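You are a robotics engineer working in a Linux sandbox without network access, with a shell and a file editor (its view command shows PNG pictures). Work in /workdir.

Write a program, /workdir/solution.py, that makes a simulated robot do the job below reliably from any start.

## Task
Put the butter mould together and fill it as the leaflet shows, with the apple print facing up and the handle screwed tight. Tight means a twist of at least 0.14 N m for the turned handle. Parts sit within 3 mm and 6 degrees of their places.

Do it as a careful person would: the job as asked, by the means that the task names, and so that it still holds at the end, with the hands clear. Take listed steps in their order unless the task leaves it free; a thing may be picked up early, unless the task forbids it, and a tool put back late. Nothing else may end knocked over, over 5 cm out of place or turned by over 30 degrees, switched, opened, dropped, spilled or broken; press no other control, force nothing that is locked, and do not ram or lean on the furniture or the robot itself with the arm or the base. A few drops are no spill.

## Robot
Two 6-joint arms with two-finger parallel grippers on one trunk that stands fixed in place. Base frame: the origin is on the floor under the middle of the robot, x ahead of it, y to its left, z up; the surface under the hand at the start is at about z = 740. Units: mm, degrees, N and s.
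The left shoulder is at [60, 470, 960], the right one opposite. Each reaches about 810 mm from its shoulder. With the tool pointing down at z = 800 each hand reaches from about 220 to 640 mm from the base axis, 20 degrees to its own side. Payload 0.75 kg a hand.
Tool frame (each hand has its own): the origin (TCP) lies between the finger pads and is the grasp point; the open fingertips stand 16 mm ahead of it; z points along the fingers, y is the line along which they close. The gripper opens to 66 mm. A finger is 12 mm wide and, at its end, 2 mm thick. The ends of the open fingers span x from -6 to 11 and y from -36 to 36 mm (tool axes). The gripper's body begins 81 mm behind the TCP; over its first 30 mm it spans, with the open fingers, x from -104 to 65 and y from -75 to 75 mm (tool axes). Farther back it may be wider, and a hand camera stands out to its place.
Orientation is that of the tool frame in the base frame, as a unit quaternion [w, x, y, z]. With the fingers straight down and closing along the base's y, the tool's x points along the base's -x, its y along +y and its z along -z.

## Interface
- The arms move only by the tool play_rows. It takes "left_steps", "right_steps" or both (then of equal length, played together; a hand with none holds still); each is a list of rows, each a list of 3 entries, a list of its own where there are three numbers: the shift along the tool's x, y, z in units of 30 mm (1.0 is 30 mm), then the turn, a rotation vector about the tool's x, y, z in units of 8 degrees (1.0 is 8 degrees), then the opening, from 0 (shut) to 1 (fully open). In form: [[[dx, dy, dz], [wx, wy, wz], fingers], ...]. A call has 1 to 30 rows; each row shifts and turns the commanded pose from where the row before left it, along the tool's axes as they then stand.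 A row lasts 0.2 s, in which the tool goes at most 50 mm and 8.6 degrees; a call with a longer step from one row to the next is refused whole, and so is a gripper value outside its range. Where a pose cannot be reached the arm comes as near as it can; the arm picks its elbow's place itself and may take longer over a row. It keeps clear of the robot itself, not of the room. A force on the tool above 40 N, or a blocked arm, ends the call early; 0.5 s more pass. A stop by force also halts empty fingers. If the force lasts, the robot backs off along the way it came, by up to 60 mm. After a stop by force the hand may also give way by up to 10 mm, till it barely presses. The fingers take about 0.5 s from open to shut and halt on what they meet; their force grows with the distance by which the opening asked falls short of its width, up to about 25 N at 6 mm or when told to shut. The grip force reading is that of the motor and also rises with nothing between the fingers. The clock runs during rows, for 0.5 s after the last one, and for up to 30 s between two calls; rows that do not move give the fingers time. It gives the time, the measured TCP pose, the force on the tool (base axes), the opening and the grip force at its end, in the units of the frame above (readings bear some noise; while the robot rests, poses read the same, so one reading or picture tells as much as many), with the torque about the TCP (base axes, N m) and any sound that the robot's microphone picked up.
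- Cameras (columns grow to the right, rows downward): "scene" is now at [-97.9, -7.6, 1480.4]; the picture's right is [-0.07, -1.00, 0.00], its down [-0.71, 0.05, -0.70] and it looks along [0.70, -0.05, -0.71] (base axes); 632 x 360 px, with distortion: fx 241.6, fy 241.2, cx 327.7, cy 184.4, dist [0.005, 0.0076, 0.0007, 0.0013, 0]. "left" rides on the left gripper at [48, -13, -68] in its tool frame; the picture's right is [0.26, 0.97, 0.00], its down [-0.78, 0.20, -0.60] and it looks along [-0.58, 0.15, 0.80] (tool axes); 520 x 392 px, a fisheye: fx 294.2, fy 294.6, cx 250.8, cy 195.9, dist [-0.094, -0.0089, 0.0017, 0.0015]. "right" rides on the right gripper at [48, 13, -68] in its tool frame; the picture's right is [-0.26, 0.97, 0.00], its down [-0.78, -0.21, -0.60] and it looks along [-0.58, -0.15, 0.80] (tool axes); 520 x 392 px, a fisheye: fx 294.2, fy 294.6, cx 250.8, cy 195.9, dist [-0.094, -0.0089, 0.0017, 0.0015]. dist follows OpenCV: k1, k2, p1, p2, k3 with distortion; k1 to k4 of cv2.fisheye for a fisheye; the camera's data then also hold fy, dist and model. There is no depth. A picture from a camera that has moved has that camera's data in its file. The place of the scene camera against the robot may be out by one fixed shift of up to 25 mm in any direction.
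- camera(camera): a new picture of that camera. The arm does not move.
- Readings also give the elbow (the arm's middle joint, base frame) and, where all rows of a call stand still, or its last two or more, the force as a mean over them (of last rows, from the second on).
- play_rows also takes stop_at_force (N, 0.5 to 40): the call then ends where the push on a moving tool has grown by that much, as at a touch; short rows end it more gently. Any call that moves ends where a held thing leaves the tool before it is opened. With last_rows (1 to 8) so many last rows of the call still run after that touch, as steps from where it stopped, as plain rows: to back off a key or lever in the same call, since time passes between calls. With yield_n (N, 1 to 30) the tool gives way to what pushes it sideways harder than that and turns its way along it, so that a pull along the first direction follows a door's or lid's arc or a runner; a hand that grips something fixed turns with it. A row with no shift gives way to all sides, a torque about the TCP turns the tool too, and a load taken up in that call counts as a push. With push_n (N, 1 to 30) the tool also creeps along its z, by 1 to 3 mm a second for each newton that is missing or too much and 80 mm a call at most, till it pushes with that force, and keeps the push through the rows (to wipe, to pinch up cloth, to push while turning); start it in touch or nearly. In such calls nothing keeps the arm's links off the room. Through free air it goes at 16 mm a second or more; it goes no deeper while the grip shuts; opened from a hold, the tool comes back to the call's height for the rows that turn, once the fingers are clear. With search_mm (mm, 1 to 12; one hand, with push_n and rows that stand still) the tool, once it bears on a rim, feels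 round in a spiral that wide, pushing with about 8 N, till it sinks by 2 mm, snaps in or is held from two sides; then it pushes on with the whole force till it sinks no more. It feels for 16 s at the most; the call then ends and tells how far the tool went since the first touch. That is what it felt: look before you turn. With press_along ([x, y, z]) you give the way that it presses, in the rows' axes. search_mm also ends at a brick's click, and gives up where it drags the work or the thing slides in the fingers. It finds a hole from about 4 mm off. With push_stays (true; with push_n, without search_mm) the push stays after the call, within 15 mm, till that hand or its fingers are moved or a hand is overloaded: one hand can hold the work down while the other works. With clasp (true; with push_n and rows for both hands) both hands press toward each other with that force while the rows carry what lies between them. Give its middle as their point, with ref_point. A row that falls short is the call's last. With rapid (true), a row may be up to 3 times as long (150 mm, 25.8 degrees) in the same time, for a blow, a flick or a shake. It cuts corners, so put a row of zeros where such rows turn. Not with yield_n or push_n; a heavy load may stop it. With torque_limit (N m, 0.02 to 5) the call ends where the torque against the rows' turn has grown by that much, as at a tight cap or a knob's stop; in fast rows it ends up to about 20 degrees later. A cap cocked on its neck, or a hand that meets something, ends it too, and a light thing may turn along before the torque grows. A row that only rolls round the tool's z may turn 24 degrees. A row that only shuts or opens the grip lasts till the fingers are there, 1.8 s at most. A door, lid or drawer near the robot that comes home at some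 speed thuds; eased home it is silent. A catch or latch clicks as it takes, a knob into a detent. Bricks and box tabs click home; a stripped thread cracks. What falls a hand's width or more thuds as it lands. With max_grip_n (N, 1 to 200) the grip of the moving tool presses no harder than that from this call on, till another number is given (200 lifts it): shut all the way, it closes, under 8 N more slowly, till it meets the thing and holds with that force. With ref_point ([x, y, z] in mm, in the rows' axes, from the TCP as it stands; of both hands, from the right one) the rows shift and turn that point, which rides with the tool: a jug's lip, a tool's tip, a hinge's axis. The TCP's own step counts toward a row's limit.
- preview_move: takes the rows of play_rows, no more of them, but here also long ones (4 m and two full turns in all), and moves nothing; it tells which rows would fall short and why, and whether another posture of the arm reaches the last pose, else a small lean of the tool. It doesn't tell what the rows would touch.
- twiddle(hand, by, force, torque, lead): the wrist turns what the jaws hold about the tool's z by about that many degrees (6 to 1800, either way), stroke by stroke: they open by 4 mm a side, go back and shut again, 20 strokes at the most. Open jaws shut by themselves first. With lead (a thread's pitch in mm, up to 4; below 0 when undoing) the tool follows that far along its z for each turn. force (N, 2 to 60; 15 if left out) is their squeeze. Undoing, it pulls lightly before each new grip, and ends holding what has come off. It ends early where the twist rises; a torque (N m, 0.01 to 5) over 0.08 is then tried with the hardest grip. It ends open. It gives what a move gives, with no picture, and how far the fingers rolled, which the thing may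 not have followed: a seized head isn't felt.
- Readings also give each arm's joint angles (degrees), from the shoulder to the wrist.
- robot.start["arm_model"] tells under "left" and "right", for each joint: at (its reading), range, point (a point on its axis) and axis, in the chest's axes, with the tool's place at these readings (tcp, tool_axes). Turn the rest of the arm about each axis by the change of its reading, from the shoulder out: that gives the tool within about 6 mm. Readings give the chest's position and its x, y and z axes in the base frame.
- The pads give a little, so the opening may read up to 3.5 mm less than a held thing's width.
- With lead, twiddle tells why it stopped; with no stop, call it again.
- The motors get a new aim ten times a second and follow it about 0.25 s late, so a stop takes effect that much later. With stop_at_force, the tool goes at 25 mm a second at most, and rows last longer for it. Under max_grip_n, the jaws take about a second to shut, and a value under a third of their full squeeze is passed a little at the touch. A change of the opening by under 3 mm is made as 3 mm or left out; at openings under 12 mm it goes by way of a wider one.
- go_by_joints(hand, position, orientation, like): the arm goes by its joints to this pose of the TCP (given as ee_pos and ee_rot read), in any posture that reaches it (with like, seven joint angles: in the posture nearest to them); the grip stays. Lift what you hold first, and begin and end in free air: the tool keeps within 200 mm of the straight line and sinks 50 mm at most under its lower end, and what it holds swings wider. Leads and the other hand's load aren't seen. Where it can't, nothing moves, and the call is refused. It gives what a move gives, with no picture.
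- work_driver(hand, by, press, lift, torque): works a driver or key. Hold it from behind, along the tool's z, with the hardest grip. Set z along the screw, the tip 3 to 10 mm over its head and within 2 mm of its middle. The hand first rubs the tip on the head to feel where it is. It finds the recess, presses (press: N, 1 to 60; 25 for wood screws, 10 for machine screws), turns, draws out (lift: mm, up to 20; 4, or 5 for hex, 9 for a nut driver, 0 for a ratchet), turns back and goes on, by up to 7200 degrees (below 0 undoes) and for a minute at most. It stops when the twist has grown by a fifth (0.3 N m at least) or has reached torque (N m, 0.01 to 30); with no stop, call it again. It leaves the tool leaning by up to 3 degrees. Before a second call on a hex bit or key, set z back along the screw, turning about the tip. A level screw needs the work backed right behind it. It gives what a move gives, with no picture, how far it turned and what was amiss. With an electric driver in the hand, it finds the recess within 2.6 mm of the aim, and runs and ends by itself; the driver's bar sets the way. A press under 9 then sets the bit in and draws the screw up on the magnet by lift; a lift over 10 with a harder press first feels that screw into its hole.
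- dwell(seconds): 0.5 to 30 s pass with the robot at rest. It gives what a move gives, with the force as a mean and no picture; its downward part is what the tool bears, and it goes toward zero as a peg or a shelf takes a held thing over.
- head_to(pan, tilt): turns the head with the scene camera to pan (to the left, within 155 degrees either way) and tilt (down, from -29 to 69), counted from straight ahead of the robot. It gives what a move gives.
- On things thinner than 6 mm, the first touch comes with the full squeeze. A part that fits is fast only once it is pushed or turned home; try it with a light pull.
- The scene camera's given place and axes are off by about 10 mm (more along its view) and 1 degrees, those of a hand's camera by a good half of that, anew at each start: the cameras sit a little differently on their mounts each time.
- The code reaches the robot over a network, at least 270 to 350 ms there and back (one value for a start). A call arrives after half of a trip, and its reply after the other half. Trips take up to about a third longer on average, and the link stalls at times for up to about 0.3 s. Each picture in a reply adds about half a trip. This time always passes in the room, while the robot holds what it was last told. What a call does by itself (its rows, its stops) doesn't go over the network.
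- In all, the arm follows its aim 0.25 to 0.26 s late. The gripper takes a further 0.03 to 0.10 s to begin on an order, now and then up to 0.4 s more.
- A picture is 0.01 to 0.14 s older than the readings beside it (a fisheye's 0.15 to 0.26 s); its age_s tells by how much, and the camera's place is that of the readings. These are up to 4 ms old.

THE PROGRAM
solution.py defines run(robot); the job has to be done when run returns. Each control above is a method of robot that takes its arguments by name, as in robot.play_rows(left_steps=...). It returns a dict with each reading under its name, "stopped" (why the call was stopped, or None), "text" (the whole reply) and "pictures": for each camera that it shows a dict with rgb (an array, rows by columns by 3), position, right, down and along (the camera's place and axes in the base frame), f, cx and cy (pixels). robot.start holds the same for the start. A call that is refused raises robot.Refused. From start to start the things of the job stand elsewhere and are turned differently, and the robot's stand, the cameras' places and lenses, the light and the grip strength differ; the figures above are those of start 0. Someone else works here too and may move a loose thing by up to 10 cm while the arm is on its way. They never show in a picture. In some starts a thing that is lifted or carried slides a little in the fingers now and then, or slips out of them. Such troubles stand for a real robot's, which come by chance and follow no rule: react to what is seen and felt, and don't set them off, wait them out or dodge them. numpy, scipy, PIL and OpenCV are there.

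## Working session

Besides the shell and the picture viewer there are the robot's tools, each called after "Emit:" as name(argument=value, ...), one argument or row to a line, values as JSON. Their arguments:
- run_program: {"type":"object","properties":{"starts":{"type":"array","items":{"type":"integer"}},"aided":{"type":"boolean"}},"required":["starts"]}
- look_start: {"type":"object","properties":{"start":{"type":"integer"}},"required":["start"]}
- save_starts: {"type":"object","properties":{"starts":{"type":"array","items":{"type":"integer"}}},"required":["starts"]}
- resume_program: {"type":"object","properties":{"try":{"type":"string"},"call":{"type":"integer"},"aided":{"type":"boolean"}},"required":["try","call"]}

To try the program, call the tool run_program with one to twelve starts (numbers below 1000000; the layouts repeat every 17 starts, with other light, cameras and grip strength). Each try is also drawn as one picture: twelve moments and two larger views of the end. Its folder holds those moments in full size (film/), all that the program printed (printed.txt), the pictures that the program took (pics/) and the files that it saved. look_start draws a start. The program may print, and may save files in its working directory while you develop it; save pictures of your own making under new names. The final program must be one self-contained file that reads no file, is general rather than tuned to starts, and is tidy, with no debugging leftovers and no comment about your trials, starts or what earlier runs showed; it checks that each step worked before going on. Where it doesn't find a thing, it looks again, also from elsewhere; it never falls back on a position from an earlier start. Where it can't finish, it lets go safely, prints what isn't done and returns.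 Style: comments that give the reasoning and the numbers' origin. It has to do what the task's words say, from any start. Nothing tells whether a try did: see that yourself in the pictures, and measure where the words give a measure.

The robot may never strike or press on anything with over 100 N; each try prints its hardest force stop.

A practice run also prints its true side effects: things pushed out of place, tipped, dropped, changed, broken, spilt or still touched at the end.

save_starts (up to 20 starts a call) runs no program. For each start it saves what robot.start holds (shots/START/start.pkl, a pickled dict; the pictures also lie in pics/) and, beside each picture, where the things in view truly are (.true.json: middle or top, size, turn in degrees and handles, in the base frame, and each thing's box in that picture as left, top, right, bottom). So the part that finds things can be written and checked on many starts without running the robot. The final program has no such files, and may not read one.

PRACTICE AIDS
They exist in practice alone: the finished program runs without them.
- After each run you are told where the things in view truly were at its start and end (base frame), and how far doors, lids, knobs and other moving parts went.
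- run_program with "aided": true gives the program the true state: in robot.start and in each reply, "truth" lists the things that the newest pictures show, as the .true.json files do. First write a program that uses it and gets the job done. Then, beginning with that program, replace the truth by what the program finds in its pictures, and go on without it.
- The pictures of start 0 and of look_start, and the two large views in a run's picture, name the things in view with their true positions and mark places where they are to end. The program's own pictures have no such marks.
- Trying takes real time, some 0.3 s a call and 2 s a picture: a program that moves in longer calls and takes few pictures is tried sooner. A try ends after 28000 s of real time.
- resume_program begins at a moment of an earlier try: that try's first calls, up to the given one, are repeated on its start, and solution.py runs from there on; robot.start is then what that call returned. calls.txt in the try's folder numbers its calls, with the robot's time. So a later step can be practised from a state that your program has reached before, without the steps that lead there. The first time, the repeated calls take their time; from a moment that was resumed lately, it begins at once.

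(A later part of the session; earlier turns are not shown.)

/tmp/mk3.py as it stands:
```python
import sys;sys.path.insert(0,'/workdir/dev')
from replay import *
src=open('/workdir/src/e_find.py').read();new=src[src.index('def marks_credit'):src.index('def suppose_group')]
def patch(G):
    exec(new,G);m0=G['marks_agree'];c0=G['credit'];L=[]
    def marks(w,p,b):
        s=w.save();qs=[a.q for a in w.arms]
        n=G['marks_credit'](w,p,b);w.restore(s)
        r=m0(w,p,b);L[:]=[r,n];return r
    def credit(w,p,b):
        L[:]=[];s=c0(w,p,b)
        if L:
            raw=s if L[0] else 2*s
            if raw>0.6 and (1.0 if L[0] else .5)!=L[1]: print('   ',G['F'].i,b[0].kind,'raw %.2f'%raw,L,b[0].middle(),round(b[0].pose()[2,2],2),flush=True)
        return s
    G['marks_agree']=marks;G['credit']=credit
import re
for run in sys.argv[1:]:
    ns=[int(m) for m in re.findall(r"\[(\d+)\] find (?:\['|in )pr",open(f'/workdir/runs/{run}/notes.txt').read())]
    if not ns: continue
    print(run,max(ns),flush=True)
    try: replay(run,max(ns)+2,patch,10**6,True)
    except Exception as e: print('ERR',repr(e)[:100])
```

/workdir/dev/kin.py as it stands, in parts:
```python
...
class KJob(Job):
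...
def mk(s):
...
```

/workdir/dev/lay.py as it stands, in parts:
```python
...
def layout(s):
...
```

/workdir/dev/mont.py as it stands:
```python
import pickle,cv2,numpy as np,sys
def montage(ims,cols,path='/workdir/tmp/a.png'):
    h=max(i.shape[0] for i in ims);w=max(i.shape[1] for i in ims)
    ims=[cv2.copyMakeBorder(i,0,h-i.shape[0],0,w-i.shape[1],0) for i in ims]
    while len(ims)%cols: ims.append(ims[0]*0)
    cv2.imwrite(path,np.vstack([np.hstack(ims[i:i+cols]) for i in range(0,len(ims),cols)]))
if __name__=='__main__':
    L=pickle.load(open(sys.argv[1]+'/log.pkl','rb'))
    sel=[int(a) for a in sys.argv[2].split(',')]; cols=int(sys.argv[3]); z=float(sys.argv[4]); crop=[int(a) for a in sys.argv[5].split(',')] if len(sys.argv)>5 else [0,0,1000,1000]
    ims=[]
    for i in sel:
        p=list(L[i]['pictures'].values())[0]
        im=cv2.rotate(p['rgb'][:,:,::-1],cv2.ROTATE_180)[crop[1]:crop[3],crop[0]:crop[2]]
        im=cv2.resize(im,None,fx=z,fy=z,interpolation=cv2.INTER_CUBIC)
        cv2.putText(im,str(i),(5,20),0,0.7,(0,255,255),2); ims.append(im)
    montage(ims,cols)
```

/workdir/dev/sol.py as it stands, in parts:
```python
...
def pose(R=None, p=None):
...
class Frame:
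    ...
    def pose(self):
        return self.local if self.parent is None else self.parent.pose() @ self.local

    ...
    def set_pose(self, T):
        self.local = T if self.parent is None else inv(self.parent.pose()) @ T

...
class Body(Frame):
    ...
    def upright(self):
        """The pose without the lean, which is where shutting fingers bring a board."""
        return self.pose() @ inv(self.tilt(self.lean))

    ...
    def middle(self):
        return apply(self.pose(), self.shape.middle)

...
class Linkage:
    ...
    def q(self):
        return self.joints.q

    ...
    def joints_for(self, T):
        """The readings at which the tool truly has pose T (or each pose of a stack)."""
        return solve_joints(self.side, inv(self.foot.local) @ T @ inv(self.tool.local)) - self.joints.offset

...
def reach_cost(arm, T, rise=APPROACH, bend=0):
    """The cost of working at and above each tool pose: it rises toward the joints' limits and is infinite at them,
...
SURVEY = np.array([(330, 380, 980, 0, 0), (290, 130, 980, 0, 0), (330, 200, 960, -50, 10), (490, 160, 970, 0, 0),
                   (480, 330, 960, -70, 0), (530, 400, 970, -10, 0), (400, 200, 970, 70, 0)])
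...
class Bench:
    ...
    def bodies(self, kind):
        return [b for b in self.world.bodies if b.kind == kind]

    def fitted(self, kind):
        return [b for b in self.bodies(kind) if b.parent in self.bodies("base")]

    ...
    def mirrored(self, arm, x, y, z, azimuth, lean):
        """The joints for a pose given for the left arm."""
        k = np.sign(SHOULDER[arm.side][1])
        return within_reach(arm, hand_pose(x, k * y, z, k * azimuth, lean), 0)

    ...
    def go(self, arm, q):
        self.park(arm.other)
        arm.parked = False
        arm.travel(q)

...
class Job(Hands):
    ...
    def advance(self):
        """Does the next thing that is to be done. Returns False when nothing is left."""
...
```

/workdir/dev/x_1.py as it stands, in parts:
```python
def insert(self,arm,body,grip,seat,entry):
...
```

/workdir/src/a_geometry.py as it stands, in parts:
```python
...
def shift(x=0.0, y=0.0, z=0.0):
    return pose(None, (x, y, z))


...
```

```bash
cd /workdir; sed -i "s/    exec(new,G);/    G.setdefault('norm',np.linalg.norm);exec(new,G);/" /tmp/mk3.py; ls -d runs/*/log.pkl | cut -d/ -f2 | tr '\n' ' '; (OMP_NUM_THREADS=1 timeout 560 python /tmp/mk3.py 043_start61 043_start74 045_start141 045_start143 045_start99 > /tmp/mkA.txt 2>&1 &) ; OMP_NUM_THREADS=1 timeout 560 python /tmp/mk3.py 043_start65 044_start89 045_start142 045_start98 040_start80 042_start77 > /tmp/mkB.txt 2>&1; echo; grep -v "^Mishap\|^Stopped\|^skipped\|^extra" /tmp/mkA.txt /tmp/mkB.txt -h; cat dev/ov.py dev/fd.py
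```

```text
003_start0 004_start0 005_start13 006_start13 009_start5 010_start5 011_start12 012_start0 012_start1 012_start2 012_start4 012_start5 012_start6 012_start7 012_start9 013_start11 014_start11 015_start11 017_start11 018_start11 019_start11 019_start14 020_start11 020_start14 021_start11 021_start14 022_start11 022_start14 022_start2 023_start11 023_start14 027_start14 028_start14 029_start14 031_start18 031_start23 032_start19 033_start24 033_start27 036_start44 036_start46 038_start52 038_start53 038_start54 038_start55 038_start57 039_start57 040_start79 040_start80 043_start61 043_start65 043_start74 044_start89 045_start141 045_start142 045_start143 045_start98 045_start99 046_start151 047_start149 047_start150 050_start164 051_start164 052_start167 055_start200 055_start204 058_start147 060_start171 061_start204 062_start204 064_start209 064_start213 
043_start61 60
043_start74 60
045_start141 60
045_start143 60
045_start99 60
043_start65 122
044_start89 60
045_start142 60
045_start98 60
040_start80 254
    193 print raw 0.84 [np.False_, 0.8] [319.8  17.2 770. ] 1.0
    224 print raw 0.83 [np.False_, 0.8] [320.1  17.3 770.2] 1.0
    255 print raw 0.83 [np.False_, 0.8] [320.5  16.9 769.6] 1.0
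042_start77 791
ERR FileNotFoundError(2, 'No such file or directory')
"overlays at given calls, replayed from the checkpoint before each: ov.py RUN calls [zoom] [new]"
import sys,re;sys.path.insert(0,'/workdir/dev')
from replay import *
def from_ck(run,ck,stop,patch=None,own=True,quiet=False,L=None):
    d=glob.glob(f'/workdir/runs/{run}*')[0];L=L or load(run)
    src=open(d+'/solution.py' if own else '/workdir/solution.py').read()
    G={};exec(compile(src,'solution.py','exec'),G)
    off=int(re.search(r"RESUME='.*ck(\d+)",open(d+'/solution.py').read()+"RESUME='ck0")[1])
    G['RESUME']=f'{d}/ck{ck}.pkl' if ck else None;F=Fake(L[ck-off:],stop-ck);G['F']=F
    G['Recorder'].dump=lambda s:None
    if quiet: G['note']=lambda *a:None
    P0=G['Picture'].__init__;G['PICS']={}
    def pinit(s,*a,**k): P0(s,*a,**k);s.index=F.i+ck-1;G['PICS']={**dict(list(G['PICS'].items())[-3:]),s.index:s}
    G['Picture'].__init__=pinit
    if patch: patch(G)
    try: G['run'](F)
    except Done: pass
    return G
def cks(run): return sorted(int(p.split('ck')[-1][:-4]) for p in glob.glob(glob.glob(f'/workdir/runs/{run}*')[0]+'/ck*.pkl'))
if __name__=='__main__':
    run=sys.argv[1];want=[int(a) for a in sys.argv[2].split(',')];z=float(sys.argv[3]) if len(sys.argv)>3 else 1.2;ims=[];L=load(run)
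    def patch(G):
        def draw(w):
            if G['PICS']:
                p=G['PICS'][max(G['PICS'])]
                if p.index in mine and not hasattr(p,'done'):
                    p.done=1;im=overlay(w,p,z,mask=False);cv2.putText(im,str(p.index),(5,20),0,.6,(0,255,255),2);ims.append(im)
        p0=G['Arm'].call;G['Arm'].call=lambda s,*a,**k:(draw(s.world),p0(s,*a,**k))[1]
    groups={}
    for w in want: groups.setdefault(max([0]+[c for c in cks(run) if c<w]),[]).append(w)
    for ck,mine in groups.items(): from_ck(run,ck,max(mine)+2,patch,'new' not in sys.argv,'v' not in sys.argv,L)
    montage(ims,min(len(ims),2 if z>0.9 else 3))
"find debugging: fd.py RUN ck stop"
from ov import *
run,ck,stop=sys.argv[1],int(sys.argv[2]),int(sys.argv[3]);ims=[]
def patch(G):
    cr=G['credit'];ma=G['marks_agree'];tb=G['tumbles']
    def credit(w,p,b):
        a=b[0].middle();s=cr(w,p,b);print('   credit',b[0].kind,a.round(0),G['unstep'](b[0].pose())[3:].round(0),'->',b[0].middle().round(0),round(s,2));return s
    def marks(w,p,b):
        r=ma(w,p,b);print('   marks',r);return r
    G['credit']=credit;G['marks_agree']=marks
    ts=G['Bench'].take_stock
    def take(s,looks,pictures=(),near=None):
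        ts(s,looks,pictures,near)
        if not ims:
            for p,_ in looks[:3]: s.world.camera_of(p);ims.append(overlay(s.world,p,0.85,mask=False))
            t=np.dstack([s.world.top*255,s.world.free*255,s.world.free*0]).astype(np.uint8)[::-1,::-1];ims.append(cv2.resize(t,None,fx=1.35,fy=1.35));montage(ims,2)
    G['Bench'].take_stock=take
from_ck(run,ck,stop,patch,False,False)
```

```bash
cd /workdir/dev; python - <<'E'
from lay import layout
for s in range(17):
    print(s,[(t['name'],[round(v) for v in t['centre'][:2]],round(t['foot_top_z'][1])) for t in layout(s) if t['foot_top_z'][1]>835])
E
cat kin.py | head -70
```

```text
0 []
1 []
2 []
3 []
4 [('leaflet', [770, -39], 1005)]
5 []
6 []
7 []
8 []
9 []
10 []
11 []
12 []
13 []
14 []
15 []
16 []
"offline kinematic rehearsal of the plans on the true layouts (no pictures, ideal arms)"
from dbg import *
import sol
class KRobot:
    def __init__(s):
        s.T={k:hand_pose(330,y,1030) for k,y in(('left',150),('right',-235))};s.w={'left':66,'right':66};s.rows=0;s.start={**s.reply(),'pictures':{k:{'rgb':np.full((9,9,3),99)} for k in s.T}}
    def reply(s):
        r={'stopped':None}
        for k,T in s.T.items():
            q=solve_joints(k,T);q=q-Arm.friction(Arm,q[None])[1][0];M=chain(k,q)[0];x,y,z,w=Rotation.from_matrix(M[:3,:3]).as_quat()
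            r.update({k+'_ee_pos':M[:3,3],k+'_ee_rot':[w,x,y,z],k+'_gripper_width':s.w[k],k+'_force':[0,0,0],k+'_gripper_force':0})
        return r
    def play_rows(s,**kw):
        for k in s.T:
            for d,w,o in kw.get(k+'_steps',[]):
                s.T[k]=s.T[k]@step(np.r_[np.array(d)*30,np.array(w)*8]);s.w[k]=max(o*66,s.hold);s.rows+=1
        return s.reply()
    hold=0
class KJob(Job):
    def confirm(s,*a): pass
    def check_hold(s,arm): return {}
    def check_mould(s,arm): return {}
    def reach_for(s,arm,body,grip):
        s.robot.hold=0;Job.reach_for(s,arm,body,grip);s.robot.hold=grip.width
    def screw(s,h): return True
    def inspect(s): return True
    def fit(s,arm,number):
        seat=lambda:s.base.pose()@s.seats(body.kind)[number]
        body=arm.held;f=FITS[body.kind];s.lower_into(arm,seat);body.attach(s.base);body.set_pose(seat());s.withdraw(arm)
def mk(s):
    J=KJob(KRobot());W=J.world;T=truths(s)
    for t in T:
        if 'rack' not in t['name']: Body(W,KIND[t['name']],None,truepose(t),np.zeros(6))
    for kind,(name,slots) in RACK_SLOTS.items():
        a,b=J.bodies(kind);U=a.pose()@inv(slots[0])
        if np.linalg.norm((U@slots[1]-b.pose())[:3,3])>10: U=a.pose()@turn(z=180)@inv(slots[0])
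        r=Body(W,name,None,U,np.zeros(6));a.attach(r);b.attach(r)
    W.free=(GRID[...,0]>212)&(GRID[...,0]<790)&(abs(GRID[...,1])<600)
    W.relief=np.minimum(1.7*CELL*cv2.distanceTransform(((GRID[...,0]>680)&(abs(GRID[...,1]+50)<215)).astype(np.uint8),cv2.DIST_L2,3),200)
    return J
if __name__=='__main__':
    verbose='v' in sys.argv
    def note(*a):
        if a[0]=='site' and a[1] or a[0]=='nearer' and a[3]<1.3*a[2] or a[0]=='plan' and 2<a[2]<99 or verbose and a[0] in('site','nearer','plan'): print('  ',*[sol._f(x) for x in a])
    sol.note=note
    for s in [int(a) for a in sys.argv[1:] if a!='v'] or range(17):
        J=mk(s);t0=time.time();print('layout',s)
        try:
            for n in range(25):
                if not J.advance(): break
            print('   done' if n<24 else '   LOOP',n,'acts',J.robot.rows,'rows',round(time.time()-t0),'s')
        except Trouble as e: print('   TROUBLE',e)
```

```bash
cd /workdir/dev; cat sol.py | head -5; cat > /tmp/k4.py <<'E'
import sys;sys.path.insert(0,'/workdir/dev')
from kin import *
sol.note=lambda *a:None
for s in range(17):
    J=mk(s);out=[]
    try:
        for arm in J.arms:
            for view in SURVEY+(75,30,0,-10,0):
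                J.go(arm,J.mirrored(arm,*view));out.append(arm.pose()[:3,3].round().tolist()+[round(arm.q[2])])
        print(s,'ok',out if s==0 else '')
    except Trouble as e: print(s,e)
E
python final.py; grep -c marks_credit sol.py; python /tmp/k4.py
```

```text
"""Puts the butter mould together in the leaflet's order, fills it and screws its handle tight.

The parts are known as solid shapes and are found by fitting their edges to the cameras' pictures. The arms
read some degrees off, so each part is steered to its seat by pictures that show it and the mould together.
What to do next is decided from what is on the table now: a part that was moved, or that slipped, is looked
unused def run
2445 lines; longest 120 over 130: 0
2
0 ok [[404.0, 411.0, 984.0, 106], [365.0, 158.0, 979.0, 84], [404.0, 231.0, 966.0, 100], [552.0, 199.0, 967.0, 28], [554.0, 362.0, 969.0, 64], [606.0, 432.0, 966.0, 41], [473.0, 230.0, 978.0, 72], [408.0, -409.0, 979.0, 105], [365.0, -158.0, 978.0, 84], [404.0, -231.0, 964.0, 100], [552.0, -199.0, 965.0, 28], [554.0, -362.0, 967.0, 64], [606.0, -432.0, 965.0, 41], [473.0, -229.0, 977.0, 72]]
1 ok 
2 ok 
3 ok 
4 ok 
5 ok 
6 ok 
7 ok 
8 ok 
9 ok 
10 ok 
11 ok 
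12 ok 
13 ok 
14 ok 
15 ok 
16 ok 
```

```bash
cd /workdir/dev; (timeout 550 python kin.py 2>&1 | grep -c "done"); cd ..; grep -n -i "note(\|#D\|checkpoint\|pickle\|open(\|trial\|earlier run\|layout" solution.py; md5sum solution.py; cp solution.py tmp/solution_065.py
```

```text
17
68110821d682cd3249aeb4becf831300  solution.py
```

Emit:
run_program(
  starts=[226,216,223,227,229,230,237,238,239,249,251],
)

```text
start 226: the program ran to its end; ended at 1719 s after 521 calls; force stops 0; side effects: none; picture: runs/065_start226/film.png
truly, at the start (base frame, mm): mould base middle [434.0, 87.0, 756.0], turned 129.0 degrees; apple print board middle [656.0, 431.0, 746.0], turned 88.0 degrees; grooved side middle [533.0, 359.0, 786.0], turned -95.0 degrees; end board middle [541.0, -102.0, 781.0], turned -7.0 degrees; mould clamp middle [725.0, -333.0, 759.0], turned -173.0 degrees; grooved side middle [589.0, 354.0, 786.0], turned 85.0 degrees; end board middle [592.0, -108.0, 781.0], turned -7.0 degrees; mould clamp middle [586.0, -230.0, 759.0], turned 153.0 degrees; butter block middle [440.0, -175.0, 769.0], turned -142.0 degrees; pressing board middle [305.0, 395.0, 755.0], turned -15.0 degrees; turned handle middle [457.0, -315.0, 757.0], turned 68.0 degrees; butter slate middle [452.0, -131.0, 743.0], turned -79.0 degrees; short rack middle [566.0, -105.0, 750.0], turned -97.0 degrees; long rack middle [561.0, 356.0, 750.0], turned -95.0 degrees
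truly, at the end (base frame, mm): mould base middle [280.0, -47.0, 756.0], turned 90.0 degrees; grooved side middle [317.0, -47.0, 792.0], turned 90.0 degrees; end board middle [282.0, 11.0, 797.0], turned -91.0 degrees; mould clamp middle [281.0, 28.0, 824.0], turned 90.0 degrees; grooved side middle [245.0, -46.0, 792.0], turned -90.0 degrees; end board middle [281.0, -103.0, 797.0], turned -91.0 degrees; mould clamp middle [280.0, -121.0, 824.0], turned 90.0 degrees; pressing board middle [281.0, -46.0, 835.0], turned 88.0 degrees; turned handle middle [281.0, -46.0, 857.0], turned -88.0 degrees
Mishap: the clamp has moved out of reach. Looking again.
Mishap: the clamp has moved out of reach. Looking again.
Mishap: the clamp has moved out of reach. Looking again.
The mould is put together and filled, and its handle is tight.

start 216: the program ran to its end; ended at 1715 s after 526 calls; force stops 0; side effects: none; picture: runs/065_start216/film.png
truly, at the start (base frame, mm): mould base middle [487.0, 41.0, 756.0], turned -92.0 degrees; apple print board middle [339.0, 181.0, 746.0], turned 78.0 degrees; grooved side middle [570.0, 269.0, 786.0], turned -57.0 degrees; end board middle [630.0, -121.0, 781.0], turned -12.0 degrees; mould clamp middle [386.0, -363.0, 759.0], turned 138.0 degrees; grooved side middle [617.0, 299.0, 786.0], turned 123.0 degrees; end board middle [681.0, -132.0, 781.0], turned -12.0 degrees; mould clamp middle [633.0, 48.0, 759.0], turned -72.0 degrees; butter block middle [311.0, 13.0, 762.0], turned -157.0 degrees; pressing board middle [423.0, 414.0, 755.0], turned 84.0 degrees; turned handle middle [576.0, -290.0, 757.0], turned 105.0 degrees; butter slate middle [445.0, -170.0, 743.0], turned -90.0 degrees
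truly, at the end (base frame, mm): mould base middle [328.0, 2.0, 756.0], turned 0.0 degrees; grooved side middle [329.0, -34.0, 792.0], turned 0.0 degrees; end board middle [273.0, 2.0, 797.0], turned 0.0 degrees; mould clamp middle [403.0, 3.0, 824.0], turned 0.0 degrees; grooved side middle [328.0, 38.0, 792.0], turned -180.0 degrees; end board middle [386.0, 3.0, 797.0], turned 0.0 degrees; mould clamp middle [255.0, 2.0, 824.0], turned -180.0 degrees; pressing board middle [329.0, 3.0, 835.0], turned 178.0 degrees; turned handle middle [329.0, 3.0, 857.0], turned 7.0 degrees
The mould is put together and filled, and its handle is tight.

start 223: the program ran to its end; ended at 1941 s after 566 calls; force stops 0; side effects: none; picture: runs/065_start223/film.png
truly, at the start (base frame, mm): mould base middle [552.0, 33.0, 756.0], turned -169.0 degrees; apple print board middle [331.0, 20.0, 746.0], turned 58.0 degrees; grooved side middle [541.0, 339.0, 786.0], turned -66.0 degrees; end board middle [548.0, -178.0, 781.0], turned 3.0 degrees; mould clamp middle [662.0, -230.0, 759.0], turned 15.0 degrees; grooved side middle [592.0, 363.0, 786.0], turned 114.0 degrees; end board middle [600.0, -175.0, 781.0], turned 3.0 degrees; mould clamp middle [639.0, -389.0, 759.0], turned 39.0 degrees; butter block middle [362.0, -192.0, 766.0], turned 37.0 degrees; pressing board middle [402.0, 300.0, 755.0], turned 23.0 degrees; turned handle middle [537.0, -388.0, 757.0], turned -117.0 degrees; butter slate middle [446.0, -161.0, 743.0], turned -75.0 degrees; short rack middle [574.0, -177.0, 750.0], turned -87.0 degrees; long rack middle [567.0, 351.0, 750.0], turned -66.0 degrees
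truly, at the end (base frame, mm): mould base middle [319.0, -14.0, 756.0], turned -59.0 degrees; grooved side middle [350.0, 4.0, 792.0], turned 120.0 degrees; end board middle [348.0, -63.0, 797.0], turned 120.0 degrees; mould clamp middle [356.0, -77.0, 824.0], turned -60.0 degrees; grooved side middle [288.0, -31.0, 792.0], turned -60.0 degrees; end board middle [291.0, 36.0, 797.0], turned -60.0 degrees; mould clamp middle [282.0, 50.0, 824.0], turned 120.0 degrees; pressing board middle [319.0, -13.0, 835.0], turned -62.0 degrees; turned handle middle [319.0, -13.0, 857.0], turned -54.0 degrees
Mishap: stopped in row 5 (left hand): the held thing left the tool; the commanded pose is now the measured one. Looking again.
The mould is put together and filled, and its handle is tight.

start 227: the program ran to its end; ended at 1823 s after 546 calls; force stops 0; side effects: none; picture: runs/065_start227/film.png
truly, at the start (base frame, mm): mould base middle [460.0, -33.0, 756.0], turned 32.0 degrees; apple print board middle [253.0, 92.0, 746.0], turned 127.0 degrees; grooved side middle [593.0, 198.0, 786.0], turned -95.0 degrees; end board middle [549.0, -265.0, 781.0], turned 7.0 degrees; mould clamp middle [657.0, -200.0, 759.0], turned -178.0 degrees; grooved side middle [648.0, 193.0, 786.0], turned 85.0 degrees; end board middle [600.0, -259.0, 781.0], turned 7.0 degrees; mould clamp middle [284.0, -337.0, 759.0], turned 25.0 degrees; butter block middle [363.0, -214.0, 767.0], turned 160.0 degrees; pressing board middle [297.0, 314.0, 755.0], turned 173.0 degrees; turned handle middle [606.0, -398.0, 757.0], turned 176.0 degrees; butter slate middle [437.0, -258.0, 743.0], turned -81.0 degrees; short rack middle [574.0, -262.0, 750.0],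 turned -83.0 degrees; long rack middle [620.0, 196.0, 750.0], turned -95.0 degrees
truly, at the end (base frame, mm): mould base middle [381.0, -36.0, 756.0], turned 135.0 degrees; grooved side middle [356.0, -62.0, 792.0], turned -46.0 degrees; end board middle [342.0, 4.0, 797.0], turned -45.0 degrees; mould clamp middle [434.0, -90.0, 824.0], turned 135.0 degrees; grooved side middle [407.0, -11.0, 792.0], turned 134.0 degrees; end board middle [421.0, -77.0, 797.0], turned -45.0 degrees; mould clamp middle [330.0, 16.0, 824.0], turned -46.0 degrees; butter block middle [383.0, -36.0, 798.0], turned -45.0 degrees; pressing board middle [382.0, -37.0, 835.0], turned -48.0 degrees; turned handle middle [382.0, -37.0, 857.0], turned -52.0 degrees
The mould is put together and filled, and its handle is tight.

start 229: the program ran to its end; ended at 1839 s after 548 calls; force stops 0; side effects: none; picture: runs/065_start229/film.png
truly, at the start (base frame, mm): mould base middle [530.0, 20.0, 756.0], turned 6.0 degrees; apple print board middle [522.0, 208.0, 746.0], turned -15.0 degrees; grooved side middle [582.0, 352.0, 786.0], turned -86.0 degrees; end board middle [545.0, -143.0, 781.0], turned -26.0 degrees; mould clamp middle [655.0, -282.0, 759.0], turned 58.0 degrees; grooved side middle [638.0, 356.0, 786.0], turned 94.0 degrees; end board middle [592.0, -166.0, 781.0], turned -26.0 degrees; mould clamp middle [438.0, -339.0, 759.0], turned 124.0 degrees; butter block middle [308.0, 39.0, 762.0], turned 122.0 degrees; pressing board middle [272.0, 292.0, 755.0], turned -131.0 degrees; turned handle middle [474.0, -415.0, 757.0], turned 61.0 degrees; butter slate middle [445.0, -170.0, 743.0], turned -90.0 degrees; short rack middle [568.0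, -155.0, 750.0], turned -116.0 degrees
truly, at the end (base frame, mm): mould base middle [325.0, -21.0, 756.0], turned -44.0 degrees; apple print board middle [325.0, -21.0, 770.0], turned -44.0 degrees; grooved side middle [299.0, -47.0, 792.0], turned -44.0 degrees; end board middle [365.0, -61.0, 797.0], turned 135.0 degrees; mould clamp middle [272.0, 30.0, 824.0], turned 136.0 degrees; grooved side middle [350.0, 4.0, 792.0], turned 136.0 degrees; end board middle [284.0, 18.0, 797.0], turned -44.0 degrees; mould clamp middle [377.0, -73.0, 824.0], turned 136.0 degrees; butter block middle [325.0, -21.0, 798.0], turned 136.0 degrees; pressing board middle [324.0, -21.0, 835.0], turned -46.0 degrees; turned handle middle [324.0, -21.0, 857.0], turned 140.0 degrees
Mishap: stopped in row 6 (left hand): the held thing left the tool; the commanded pose is now the measured one. Looking again.
The mould is put together and filled, and its handle is tight.

start 230: the program ran to its end; ended at 1792 s after 529 calls; force stops 0; side effects: none; picture: runs/065_start230/film.png
truly, at the start (base frame, mm): mould base middle [552.0, 60.0, 756.0], turned -87.0 degrees; apple print board middle [287.0, 219.0, 746.0], turned -94.0 degrees; grooved side middle [502.0, 346.0, 786.0], turned -123.0 degrees; end board middle [610.0, -139.0, 781.0], turned -11.0 degrees; mould clamp middle [395.0, -377.0, 759.0], turned -128.0 degrees; grooved side middle [549.0, 315.0, 786.0], turned 57.0 degrees; end board middle [661.0, -148.0, 781.0], turned -11.0 degrees; mould clamp middle [742.0, -282.0, 759.0], turned -42.0 degrees; butter block middle [409.0, 129.0, 762.0], turned -58.0 degrees; pressing board middle [287.0, 436.0, 755.0], turned 30.0 degrees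; turned handle middle [548.0, -133.0, 757.0], turned -123.0 degrees; butter slate middle [445.0, -170.0, 743.0], turned -90.0 degrees; short rack middle [635.0, -144.0, 750.0], turned -101.0 degrees; long rack middle [525.0, 330.0, 750.0], turned -123.0 degrees
truly, at the end (base frame, mm): mould base middle [339.0, -8.0, 756.0], turned -46.0 degrees; grooved side middle [365.0, 17.0, 792.0], turned 133.0 degrees; end board middle [379.0, -49.0, 797.0], turned -47.0 degrees; mould clamp middle [390.0, -62.0, 824.0], turned -47.0 degrees; grooved side middle [313.0, -32.0, 792.0], turned -47.0 degrees; end board middle [300.0, 34.0, 797.0], turned -47.0 degrees; mould clamp middle [289.0, 46.0, 824.0], turned -47.0 degrees; pressing board middle [340.0, -8.0, 835.0], turned 131.0 degrees; turned handle middle [340.0, -8.0, 857.0], turned 130.0 degrees; long rack middle [523.0, 332.0, 750.0], turned -123.0 degrees
Mishap: the butter is not where it was. Looking again.
The mould is put together and filled, and its handle is tight.

start 237: the program ran to its end; ended at 1790 s after 528 calls; force stops 0; side effects: none; picture: runs/065_start237/film.png
truly, at the start (base frame, mm): mould base middle [360.0, 108.0, 756.0], turned -65.0 degrees; apple print board middle [593.0, 12.0, 746.0], turned 72.0 degrees; grooved side middle [594.0, 250.0, 786.0], turned -86.0 degrees; end board middle [563.0, -192.0, 781.0], turned 3.0 degrees; mould clamp middle [664.0, -153.0, 759.0], turned 176.0 degrees; grooved side middle [650.0, 254.0, 786.0], turned 94.0 degrees; end board middle [614.0, -189.0, 781.0], turned 3.0 degrees; mould clamp middle [638.0, -308.0, 759.0], turned -122.0 degrees; butter block middle [376.0, -377.0, 762.0], turned -62.0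 degrees; pressing board middle [491.0, 482.0, 755.0], turned -158.0 degrees; turned handle middle [485.0, -333.0, 757.0], turned 123.0 degrees; butter slate middle [445.0, -170.0, 743.0], turned -90.0 degrees; short rack middle [589.0, -190.0, 750.0], turned -87.0 degrees
truly, at the end (base frame, mm): mould base middle [328.0, -14.0, 756.0], turned -31.0 degrees; grooved side middle [309.0, -44.0, 792.0], turned -32.0 degrees; end board middle [377.0, -43.0, 797.0], turned -32.0 degrees; mould clamp middle [265.0, 26.0, 824.0], turned 148.0 degrees; grooved side middle [347.0, 17.0, 792.0], turned 148.0 degrees; end board middle [280.0, 16.0, 797.0], turned -32.0 degrees; mould clamp middle [391.0, -53.0, 824.0], turned -32.0 degrees; pressing board middle [329.0, -14.0, 835.0], turned -34.0 degrees; turned handle middle [329.0, -14.0, 857.0], turned 145.0 degrees
The mould is put together and filled, and its handle is tight.

start 238: the program ran to its end; ended at 1954 s after 574 calls; force stops 0; side effects: none; picture: runs/065_start238/film.png
truly, at the start (base frame, mm): mould base middle [554.0, -38.0, 756.0], turned 99.0 degrees; apple print board middle [392.0, 120.0, 746.0], turned 152.0 degrees; grooved side middle [603.0, 261.0, 786.0], turned -103.0 degrees; end board middle [534.0, -257.0, 781.0], turned -22.0 degrees; mould clamp middle [594.0, -395.0, 759.0], turned -104.0 degrees; grooved side middle [658.0, 248.0, 786.0], turned 77.0 degrees; end board middle [583.0, -277.0, 781.0], turned -22.0 degrees; mould clamp middle [573.0, -486.0, 759.0], turned 89.0 degrees; butter block middle [359.0, -119.0, 762.0], turned 77.0 degrees; pressing board middle [485.0, 362.0, 755.0], turned -132.0 degrees; turned handle middle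 [660.0, -269.0, 757.0], turned -129.0 degrees; butter slate middle [445.0, -270.0, 743.0], turned -90.0 degrees; short rack middle [559.0, -267.0, 750.0], turned -112.0 degrees; long rack middle [631.0, 254.0, 750.0], turned -103.0 degrees
truly, at the end (base frame, mm): mould base middle [330.0, -14.0, 756.0], turned 148.0 degrees; apple print board middle [329.0, -14.0, 770.0], turned 148.0 degrees; grooved side middle [311.0, -44.0, 792.0], turned -32.0 degrees; end board middle [379.0, -44.0, 797.0], turned -32.0 degrees; mould clamp middle [392.0, -53.0, 824.0], turned -32.0 degrees; grooved side middle [350.0, 16.0, 792.0], turned 148.0 degrees; end board middle [282.0, 17.0, 797.0], turned 148.0 degrees; mould clamp middle [268.0, 26.0, 824.0], turned 148.0 degrees; pressing board middle [331.0, -14.0, 835.0], turned 145.0 degrees; turned handle middle [331.0, -14.0, 857.0], turned -39.0 degrees
Mishap: stopped in row 8 (left hand): the held thing left the tool; the commanded pose is now the measured one. Looking again.
Mishap: the end is not seen in its seat. Looking again.
The mould is put together and filled, and its handle is tight.

start 239: the program ran to its end; ended at 1740 s after 520 calls; force stops 0; side effects: none; picture: runs/065_start239/film.png
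truly, at the start (base frame, mm): mould base middle [437.0, 31.0, 756.0], turned 19.0 degrees; apple print board middle [381.0, 293.0, 746.0], turned 98.0 degrees; grooved side middle [500.0, 330.0, 786.0], turned -105.0 degrees; end board middle [594.0, -162.0, 781.0], turned 22.0 degrees; mould clamp middle [596.0, 86.0, 759.0], turned 178.0 degrees; grooved side middle [554.0, 315.0, 786.0], turned 75.0 degrees; end board middle [642.0, -142.0, 781.0], turned 22.0 degrees; mould clamp middle [246.0, -109.0, 759.0], turned 134.0 degrees; butter block middle [740.0, -382.0, 762.0], turned -139.0 degrees; pressing board middle [394.0, 482.0, 755.0], turned -42.0 degrees; turned handle middle [364.0, -219.0, 757.0], turned -16.0 degrees; long rack middle [527.0, 322.0, 750.0], turned -105.0 degrees; butter slate middle [445.0, -170.0, 743.0], turned -90.0 degrees
truly, at the end (base frame, mm): mould base middle [337.0, 9.0, 756.0], turned -29.0 degrees; grooved side middle [320.0, -23.0, 792.0], turned -29.0 degrees; end board middle [288.0, 35.0, 797.0], turned -29.0 degrees; mould clamp middle [271.0, 43.0, 824.0], turned 151.0 degrees; grooved side middle [354.0, 39.0, 792.0], turned 151.0 degrees; end board middle [387.0, -20.0, 797.0], turned -29.0 degrees; mould clamp middle [401.0, -28.0, 824.0], turned -29.0 degrees; butter block middle [335.0, 8.0, 798.0], turned 151.0 degrees; pressing board middle [337.0, 7.0, 835.0], turned 149.0 degrees; turned handle middle [337.0, 7.0, 857.0], turned 152.0 degrees
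The mould is put together and filled, and its handle is tight.

start 249: the program ran to its end; ended at 1885 s after 539 calls; force stops 0; side effects: none; picture: runs/065_start249/film.png
truly, at the start (base frame, mm): mould base middle [449.0, 53.0, 756.0], turned -178.0 degrees; apple print board middle [451.0, 317.0, 746.0], turned 7.0 degrees; grooved side middle [564.0, 354.0, 786.0], turned -105.0 degrees; end board middle [568.0, -199.0, 781.0], turned 3.0 degrees; mould clamp middle [664.0, -327.0, 759.0], turned 95.0 degrees; grooved side middle [618.0, 340.0, 786.0], turned 75.0 degrees; end board middle [619.0, -197.0, 781.0], turned 3.0 degrees; mould clamp middle [566.0, -398.0, 759.0], turned -49.0 degrees; butter block middle [318.0, -191.0, 762.0], turned -145.0 degrees; pressing board middle [461.0, 496.0, 755.0], turned 108.0 degrees; turned handle middle [449.0, -62.0, 757.0], turned 72.0 degrees; butter slate middle [445.0, -170.0, 743.0], turned -90.0 degrees; short rack middle [593.0, -198.0, 750.0], turned -87.0 degrees
truly, at the end (base frame, mm): mould base middle [307.0, -8.0, 756.0], turned 104.0 degrees; grooved side middle [342.0, 0.0, 792.0], turned 104.0 degrees; end board middle [321.0, -64.0, 797.0], turned -77.0 degrees; mould clamp middle [324.0, -80.0, 824.0], turned -76.0 degrees; grooved side middle [272.0, -17.0, 792.0], turned -76.0 degrees; end board middle [294.0, 47.0, 797.0], turned -77.0 degrees; mould clamp middle [289.0, 64.0, 824.0], turned -76.0 degrees; pressing board middle [306.0, -8.0, 835.0], turned -78.0 degrees; turned handle middle [306.0, -8.0, 857.0], turned -72.0 degrees
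The mould is put together and filled, and its handle is tight.

start 251: the program ran to its end; ended at 2238 s after 652 calls; force stops 0; side effects: none; picture: runs/065_start251/film.png
truly, at the start (base frame, mm): mould base middle [568.0, 59.0, 756.0], turned -6.0 degrees; apple print board middle [356.0, 81.0, 746.0], turned -175.0 degrees; grooved side middle [507.0, 331.0, 786.0], turned -94.0 degrees; end board middle [556.0, -173.0, 781.0], turned 24.0 degrees; mould clamp middle [419.0, -312.0, 759.0], turned 78.0 degrees; grooved side middle [562.0, 327.0, 786.0], turned 86.0 degrees; end board middle [604.0, -152.0, 781.0], turned 24.0 degrees; mould clamp middle [600.0, -285.0, 759.0], turned 19.0 degrees; butter block middle [281.0, -69.0, 762.0], turned -110.0 degrees; pressing board middle [402.0, 342.0, 755.0], turned 74.0 degrees; turned handle middle [520.0, -305.0, 757.0], turned -138.0 degrees; butter slate middle [445.0, -170.0, 743.0], turned -90.0 degrees; short rack middle [580.0, -163.0, 750.0], turned -66.0 degrees; long rack middle [535.0, 329.0, 750.0], turned -94.0 degrees
truly, at the end (base frame, mm): mould base middle [283.0, -40.0, 756.0], turned -89.0 degrees; grooved side middle [319.0, -39.0, 792.0], turned 90.0 degrees; end board middle [283.0, 18.0, 797.0], turned -89.0 degrees; mould clamp middle [283.0, -113.0, 824.0], turned -90.0 degrees; grooved side middle [247.0, -40.0, 792.0], turned -90.0 degrees; end board middle [284.0, -96.0, 797.0], turned 90.0 degrees; mould clamp middle [283.0, 34.0, 824.0], turned -90.0 degrees; pressing board middle [283.0, -39.0, 835.0], turned -92.0 degrees; turned handle middle [283.0, -39.0, 857.0], turned -78.0 degrees
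Mishap: stopped in row 10 (left hand): the held thing left the tool; the commanded pose is now the measured one. Looking again.
Mishap: stopped in row 11 (right hand): the held thing left the tool; the commanded pose is now the measured one. Looking again.
Mishap: the clamp is not seen in the hand. Looking again.
The mould is put together and filled, and its handle is tight.
```

```bash
cd /workdir; cat > /tmp/m2.py <<'E'
import numpy as np
D={226:[('base',280,-47,756,90),('side',317,-47,792,90),('end',282,11,797,-91),('clamp',281,28,824,90),('side',245,-46,792,-90),('end',281,-103,797,-91),('clamp',280,-121,824,90),('press',281,-46,835,88),('handle',281,-46,857,0)],
216:[('base',328,2,756,0),('side',329,-34,792,0),('end',273,2,797,0),('clamp',403,3,824,0),('side',328,38,792,180),('end',386,3,797,0),('clamp',255,2,824,180),('press',329,3,835,178),('handle',329,3,857,0)],
223:[('base',319,-14,756,-59),('side',350,4,792,120),('end',348,-63,797,120),('clamp',356,-77,824,-60),('side',288,-31,792,-60),('end',291,36,797,-60),('clamp',282,50,824,120),('press',319,-13,835,-62),('handle',319,-13,857,0)],
227:[('base',381,-36,756,135),('side',356,-62,792,-46),('end',342,4,797,-45),('clamp',434,-90,824,135),('side',407,-11,792,134),('end',421,-77,797,-45),('clamp',330,16,824,-46),('butter',383,-36,798,-45),('press',382,-37,835,-48),('handle',382,-37,857,0)],
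229:[('base',325,-21,756,-44),('print',325,-21,770,-44),('side',299,-47,792,-44),('end',365,-61,797,135),('clamp',272,30,824,136),('side',350,4,792,136),('end',284,18,797,-44),('clamp',377,-73,824,136),('butter',325,-21,798,136),('press',324,-21,835,-46),('handle',324,-21,857,0)],
230:[('base',339,-8,756,-46),('side',365,17,792,133),('end',379,-49,797,-47),('clamp',390,-62,824,-47),('side',313,-32,792,-47),('end',300,34,797,-47),('clamp',289,46,824,-47),('press',340,-8,835,131),('handle',340,-8,857,0)],
237:[('base',328,-14,756,-31),('side',309,-44,792,-32),('end',377,-43,797,-32),('clamp',265,26,824,148),('side',347,17,792,148),('end',280,16,797,-32),('clamp',391,-53,824,-32),('press',329,-14,835,-34),('handle',329,-14,857,0)],
238:[('base',330,-14,756,148),('print',329,-14,770,148),('side',311,-44,792,-32),('end',379,-44,797,-32),('clamp',392,-53,824,-32),('side',350,16,792,148),('end',282,17,797,148),('clamp',268,26,824,148),('press',331,-14,835,145),('handle',331,-14,857,0)],
239:[('base',337,9,756,-29),('side',320,-23,792,-29),('end',288,35,797,-29),('clamp',271,43,824,151),('side',354,39,792,151),('end',387,-20,797,-29),('clamp',401,-28,824,-29),('butter',335,8,798,151),('press',337,7,835,149),('handle',337,7,857,0)],
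249:[('base',307,-8,756,104),('side',342,0,792,104),('end',321,-64,797,-77),('clamp',324,-80,824,-76),('side',272,-17,792,-76),('end',294,47,797,-77),('clamp',289,64,824,-76),('press',306,-8,835,-78),('handle',306,-8,857,0)],
251:[('base',283,-40,756,-89),('side',319,-39,792,90),('end',283,18,797,-89),('clamp',283,-113,824,-90),('side',247,-40,792,-90),('end',284,-96,797,90),('clamp',283,34,824,-90),('press',283,-39,835,-92),('handle',283,-39,857,0)]}
N={'side':(0,35.8),'end':(56.9,0),'clamp':(74.35,0)}
for s,L in D.items():
    _,bx,by,_,a=L[0];c,n=np.cos(np.radians(a)),np.sin(np.radians(a));w=[]
    for k,x,y,z,t in L[1:]:
        u=np.abs([c*(x-bx)+n*(y-by),-n*(x-bx)+c*(y-by)]);w.append((round(float(np.linalg.norm(u-N.get(k,(0,0)))),1),k,0 if k=='handle' else abs((t-a+90)%180-90)))
    print(s,max(w)[:2],max(v[2] for v in w))
E
python /tmp/m2.py; ls runs/065_start226 runs/065_start226/film; grep -n -i "torque_limit" runs/065_start226/calls.txt | tail -2 | cut -c1-250; python - <<'E'
import cv2,glob,numpy as np
ims=[]
for d in sorted(glob.glob('/workdir/runs/065_*')):
    im=cv2.imread(d+'/film.png');print(im.shape);break
E
```

```text
226 (2.3, 'end') 2
216 (1.9, 'end') 2
223 (1.8, 'end') 3
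227 (2.0, 'butter') 3
229 (1.5, 'clamp') 2
230 (1.7, 'clamp') 3
237 (1.9, 'clamp') 3
238 (1.2, 'clamp') 3
239 (2.3, 'clamp') 2
249 (1.0, 'press') 2
251 (1.9, 'clamp') 3
runs/065_start226:
calls.txt
film
film.png
pics
printed.txt
solution.py

runs/065_start226/film:
00_0s.png
01_46s.png
02_90s.png
03_165s.png
04_251s.png
05_402s.png
06_558s.png
07_834s.png
08_980s.png
09_1208s.png
10_1414s.png
11_1719s.png
(1000, 1280, 3)
```

View /workdir/runs/065_start226/film.png

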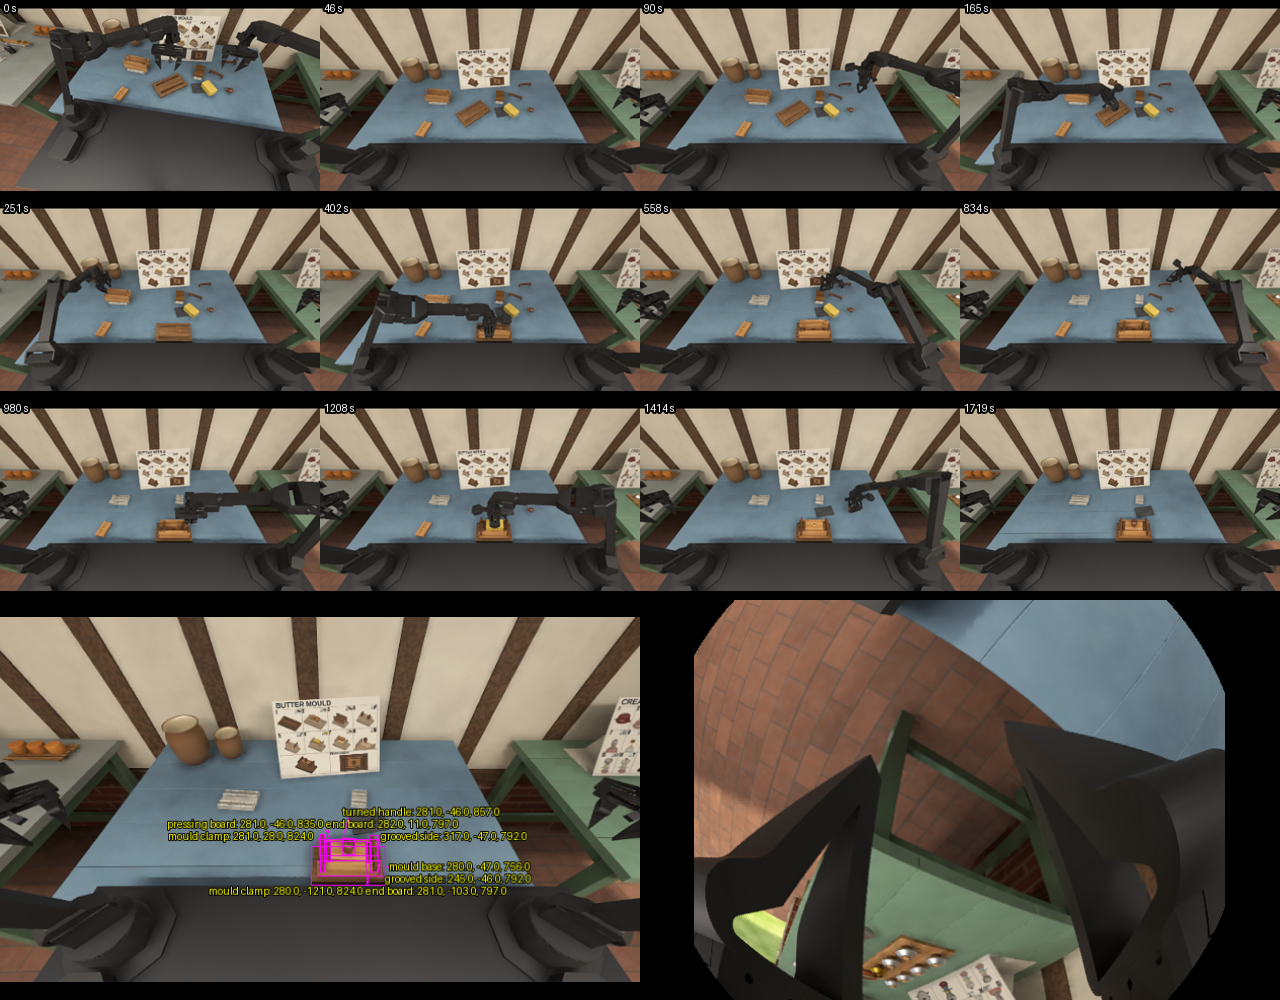

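```bash
cd /workdir; awk '{print}' runs/065_start226/calls.txt | sed -n 225,335p | cut -c1-150; cat dev/pm.py
```

```text
225 770.9 s play_rows
226 771.2 s camera
227 778.4 s play_rows
228 778.8 s camera
229 780.8 s play_rows
230 786.6 s play_rows
231 790.1 s play_rows
232 790.5 s camera
233 794.1 s play_rows
234 794.4 s camera
235 799.4 s play_rows
236 799.7 s camera
237 806.7 s play_rows
238 807.0 s camera
239 809.0 s play_rows
240 814.8 s play_rows
241 818.5 s play_rows
242 818.9 s camera
243 822.4 s play_rows
244 822.8 s camera
245 827.5 s play_rows
246 827.8 s camera
247 834.4 s play_rows
248 834.8 s camera
249 836.5 s play_rows
250 842.4 s play_rows
251 845.9 s play_rows
252 846.2 s camera
253 849.8 s play_rows
254 850.1 s camera
255 854.9 s play_rows
256 855.2 s camera
257 862.0 s play_rows
258 862.4 s camera
259 867.5 s play_rows
260 871.6 s play_rows
261 872.0 s camera
262 877.3 s play_rows
263 879.0 s play_rows
264 880.4 s play_rows
265 881.9 s play_rows
266 883.3 s play_rows
267 884.8 s play_rows
268 886.2 s play_rows
269 887.6 s play_rows
270 889.0 s play_rows
271 890.5 s play_rows
272 891.9 s play_rows
273 893.4 s play_rows
274 894.8 s play_rows
275 896.5 s play_rows
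276 901.5 s play_rows
277 905.6 s play_rows
278 905.9 s camera
279 913.4 s play_rows
280 916.7 s play_rows
281 917.1 s camera
282 923.8 s play_rows
283 927.7 s play_rows
284 932.3 s play_rows
285 934.0 s play_rows
286 939.8 s play_rows
287 940.2 s camera
288 946.9 s play_rows
289 947.2 s camera
290 952.3 s play_rows
291 952.7 s camera
292 957.8 s play_rows
293 959.4 s play_rows
294 964.5 s play_rows
295 964.8 s camera
296 973.5 s play_rows
297 973.8 s camera
298 980.5 s play_rows
299 984.1 s play_rows
300 984.4 s camera
301 990.6 s play_rows
302 990.9 s camera
303 997.7 s play_rows
304 1002.3 s play_rows
305 1006.8 s play_rows
306 1007.1 s camera
307 1014.7 s play_rows
308 1015.0 s camera
309 1020.8 s play_rows
310 1021.2 s camera
311 1027.4 s play_rows
312 1027.7 s camera
313 1034.5 s play_rows
314 1039.3 s play_rows
315 1044.0 s play_rows
316 1044.4 s camera
317 1048.2 s play_rows
318 1054.1 s play_rows
319 1054.5 s camera
320 1058.5 s play_rows
321 1058.9 s camera
322 1064.3 s play_rows
323 1068.1 s play_rows
324 1068.5 s camera
325 1073.7 s play_rows
326 1075.3 s play_rows
327 1080.4 s play_rows
328 1080.7 s camera
329 1089.8 s play_rows
330 1091.7 s play_rows
331 1092.0 s camera
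332 1098.5 s play_rows
333 1102.3 s play_rows
334 1102.7 s camera
335 1108.4 s play_rows
"montage of a run's own pictures: pm.py RUN n1,n2,.. cols zoom"
import sys,glob,cv2
from mont import montage
ims=[]
for n in sys.argv[2].split(','):
    f=glob.glob(f'/workdir/runs/{sys.argv[1]}*/pics/{int(n):03d}_*.png')[0]
    im=cv2.imread(f)
    if 'scene' not in f: im=cv2.rotate(im,cv2.ROTATE_180)
    z=float(sys.argv[4]);im=cv2.resize(im,None,fx=z,fy=z,interpolation=cv2.INTER_CUBIC)
    cv2.putText(im,n,(5,20),0,.7,(0,255,255),2);ims.append(im)
montage(ims,int(sys.argv[3]))
```

```bash
cd /workdir/dev; grep -n -A8 "^def joint_room" ../src/a_geometry.py; grep -n "RANGE\|LIMITS" ../src/a_geometry.py | head; cat > /tmp/k5.py <<'E'
import sys;sys.path.insert(0,'/workdir/dev')
from kin import *
sol.note=lambda *a:None
r0=KJob.reach_for
def rf(s,arm,body,grip):
    T=body.upright()@grip.before
    c=float(reach_cost(arm,T))
    if c>1.5: print('    reach',body.kind,round(c,2),'grip cost',round(grip.cost,2),'skew',grip.skew,'depth',grip.depth,arm.joints_for(T).round(),arm.joints_for(shift(z=45)@T).round())
    r0(s,arm,body,grip)
KJob.reach_for=rf
for d in map(float,sys.argv[1:]):
    J=mk(5);b=max(J.bodies('clamp'),key=lambda b:b.middle()[0]);b.set_pose(shift(d)@b.pose());print('shift',d,b.middle())
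    try:
        for n in range(25):
            if not J.advance() or len(J.fitted('clamp'))==2: break
        print('   done',n)
    except Trouble as e: print('   TROUBLE',e)
E
timeout 560 python /tmp/k5.py 0 4 8 12 16 20 25
```

```text
129:def joint_room(q):
130-    """How far the tightest joint is from its limit, in margins; below zero the pose is out of reach."""
131-    return (np.minimum(q - JOINT_LOW, JOINT_HIGH - q) / JOINT_MARGIN).min(-1)
132-
133-
shift 0.0 [ 725.  -332.   758.7]
    reach clamp 1.58 grip cost 3.95 skew -45 depth 22 [  1.  68.  43.  47.  48. -77.] [  1.  63.  44.  45.  51. -73.]
   done 8
shift 4.0 [ 729.  -332.   758.7]
    reach clamp 1.69 grip cost 4.45 skew -45 depth 18 [  1.  68.  41.  46.  49. -75.] [  1.  63.  42.  44.  52. -72.]
   done 8
shift 8.0 [ 733.  -332.   758.7]
    reach clamp 1.6 grip cost 5.34 skew -45 depth 14 [  0.  68.  43.  55.  48. -83.] [  0.  63.  45.  52.  50. -79.]
   done 8
shift 12.0 [ 737.  -332.   758.7]
    reach clamp 1.68 grip cost 6.41 skew -45 depth 14 [  3.  68.  43.  54.  45. -80.] [  3.  63.  44.  51.  48. -76.]
   done 8
shift 16.0 [ 741.  -332.   758.7]Traceback (most recent call last):
  File "/tmp/k5.py", line 15, in <module>
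    if not J.advance() or len(J.fitted('clamp'))==2: break
           ~~~~~~~~~^^
  File "/workdir/dev/sol.py", line 2372, in advance
    self.deliver(due[0])
    ~~~~~~~~~~~~^^^^^^^^
  File "/workdir/dev/sol.py", line 2346, in deliver
    self.survey()
    ~~~~~~~~~~~^^
  File "/workdir/dev/sol.py", line 1855, in survey
    looks.append(self.look(arm))
                 ~~~~~~~~~^^^^^
  File "/workdir/dev/sol.py", line 1749, in look
    picture = arm.picture()
  File "/workdir/dev/sol.py", line 1283, in picture
    picture = Picture(self.robot.camera(camera=self.side)["pictures"][self.side], self.gains, self)
                      ^^^^^^^^^^^^^^^^^
AttributeError: 'KRobot' object has no attribute 'camera'
```

```bash
cd /workdir/dev; ls ../runs/065_start226/pics | sed -n 95,135p | tr '\n' ' '; grep -c camera <(head -228 ../runs/065_start226/calls.txt); grep -l "moved out of reach" ../runs/*/printed.txt ../runs/*/notes.txt 2>/dev/null
```

```text
151_left.json 151_left.png 156_left.json 156_left.png 161_left.json 161_left.png 164_left.json 164_left.png 168_left.json 168_left.png 171_left.json 171_left.png 177_left.json 177_left.png 179_left.json 179_left.png 185_left.json 185_left.png 191_left.json 191_left.png 195_left.json 195_left.png 199_left.json 199_left.png 203_right.json 203_right.png 208_right.json 208_right.png 215_right.json 215_right.png 220_right.json 220_right.png 224_right.json 224_right.png 226_right.json 226_right.png 234_right.json 234_right.png 237_right.json 237_right.png 242_right.json 73
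../runs/039_start52/printed.txt
../runs/039_start69/printed.txt
../runs/039_start75/printed.txt
../runs/045_start94/printed.txt
../runs/065_start226/printed.txt
../runs/039_start52/notes.txt
../runs/039_start69/notes.txt
../runs/039_start75/notes.txt
../runs/045_start94/notes.txt
```

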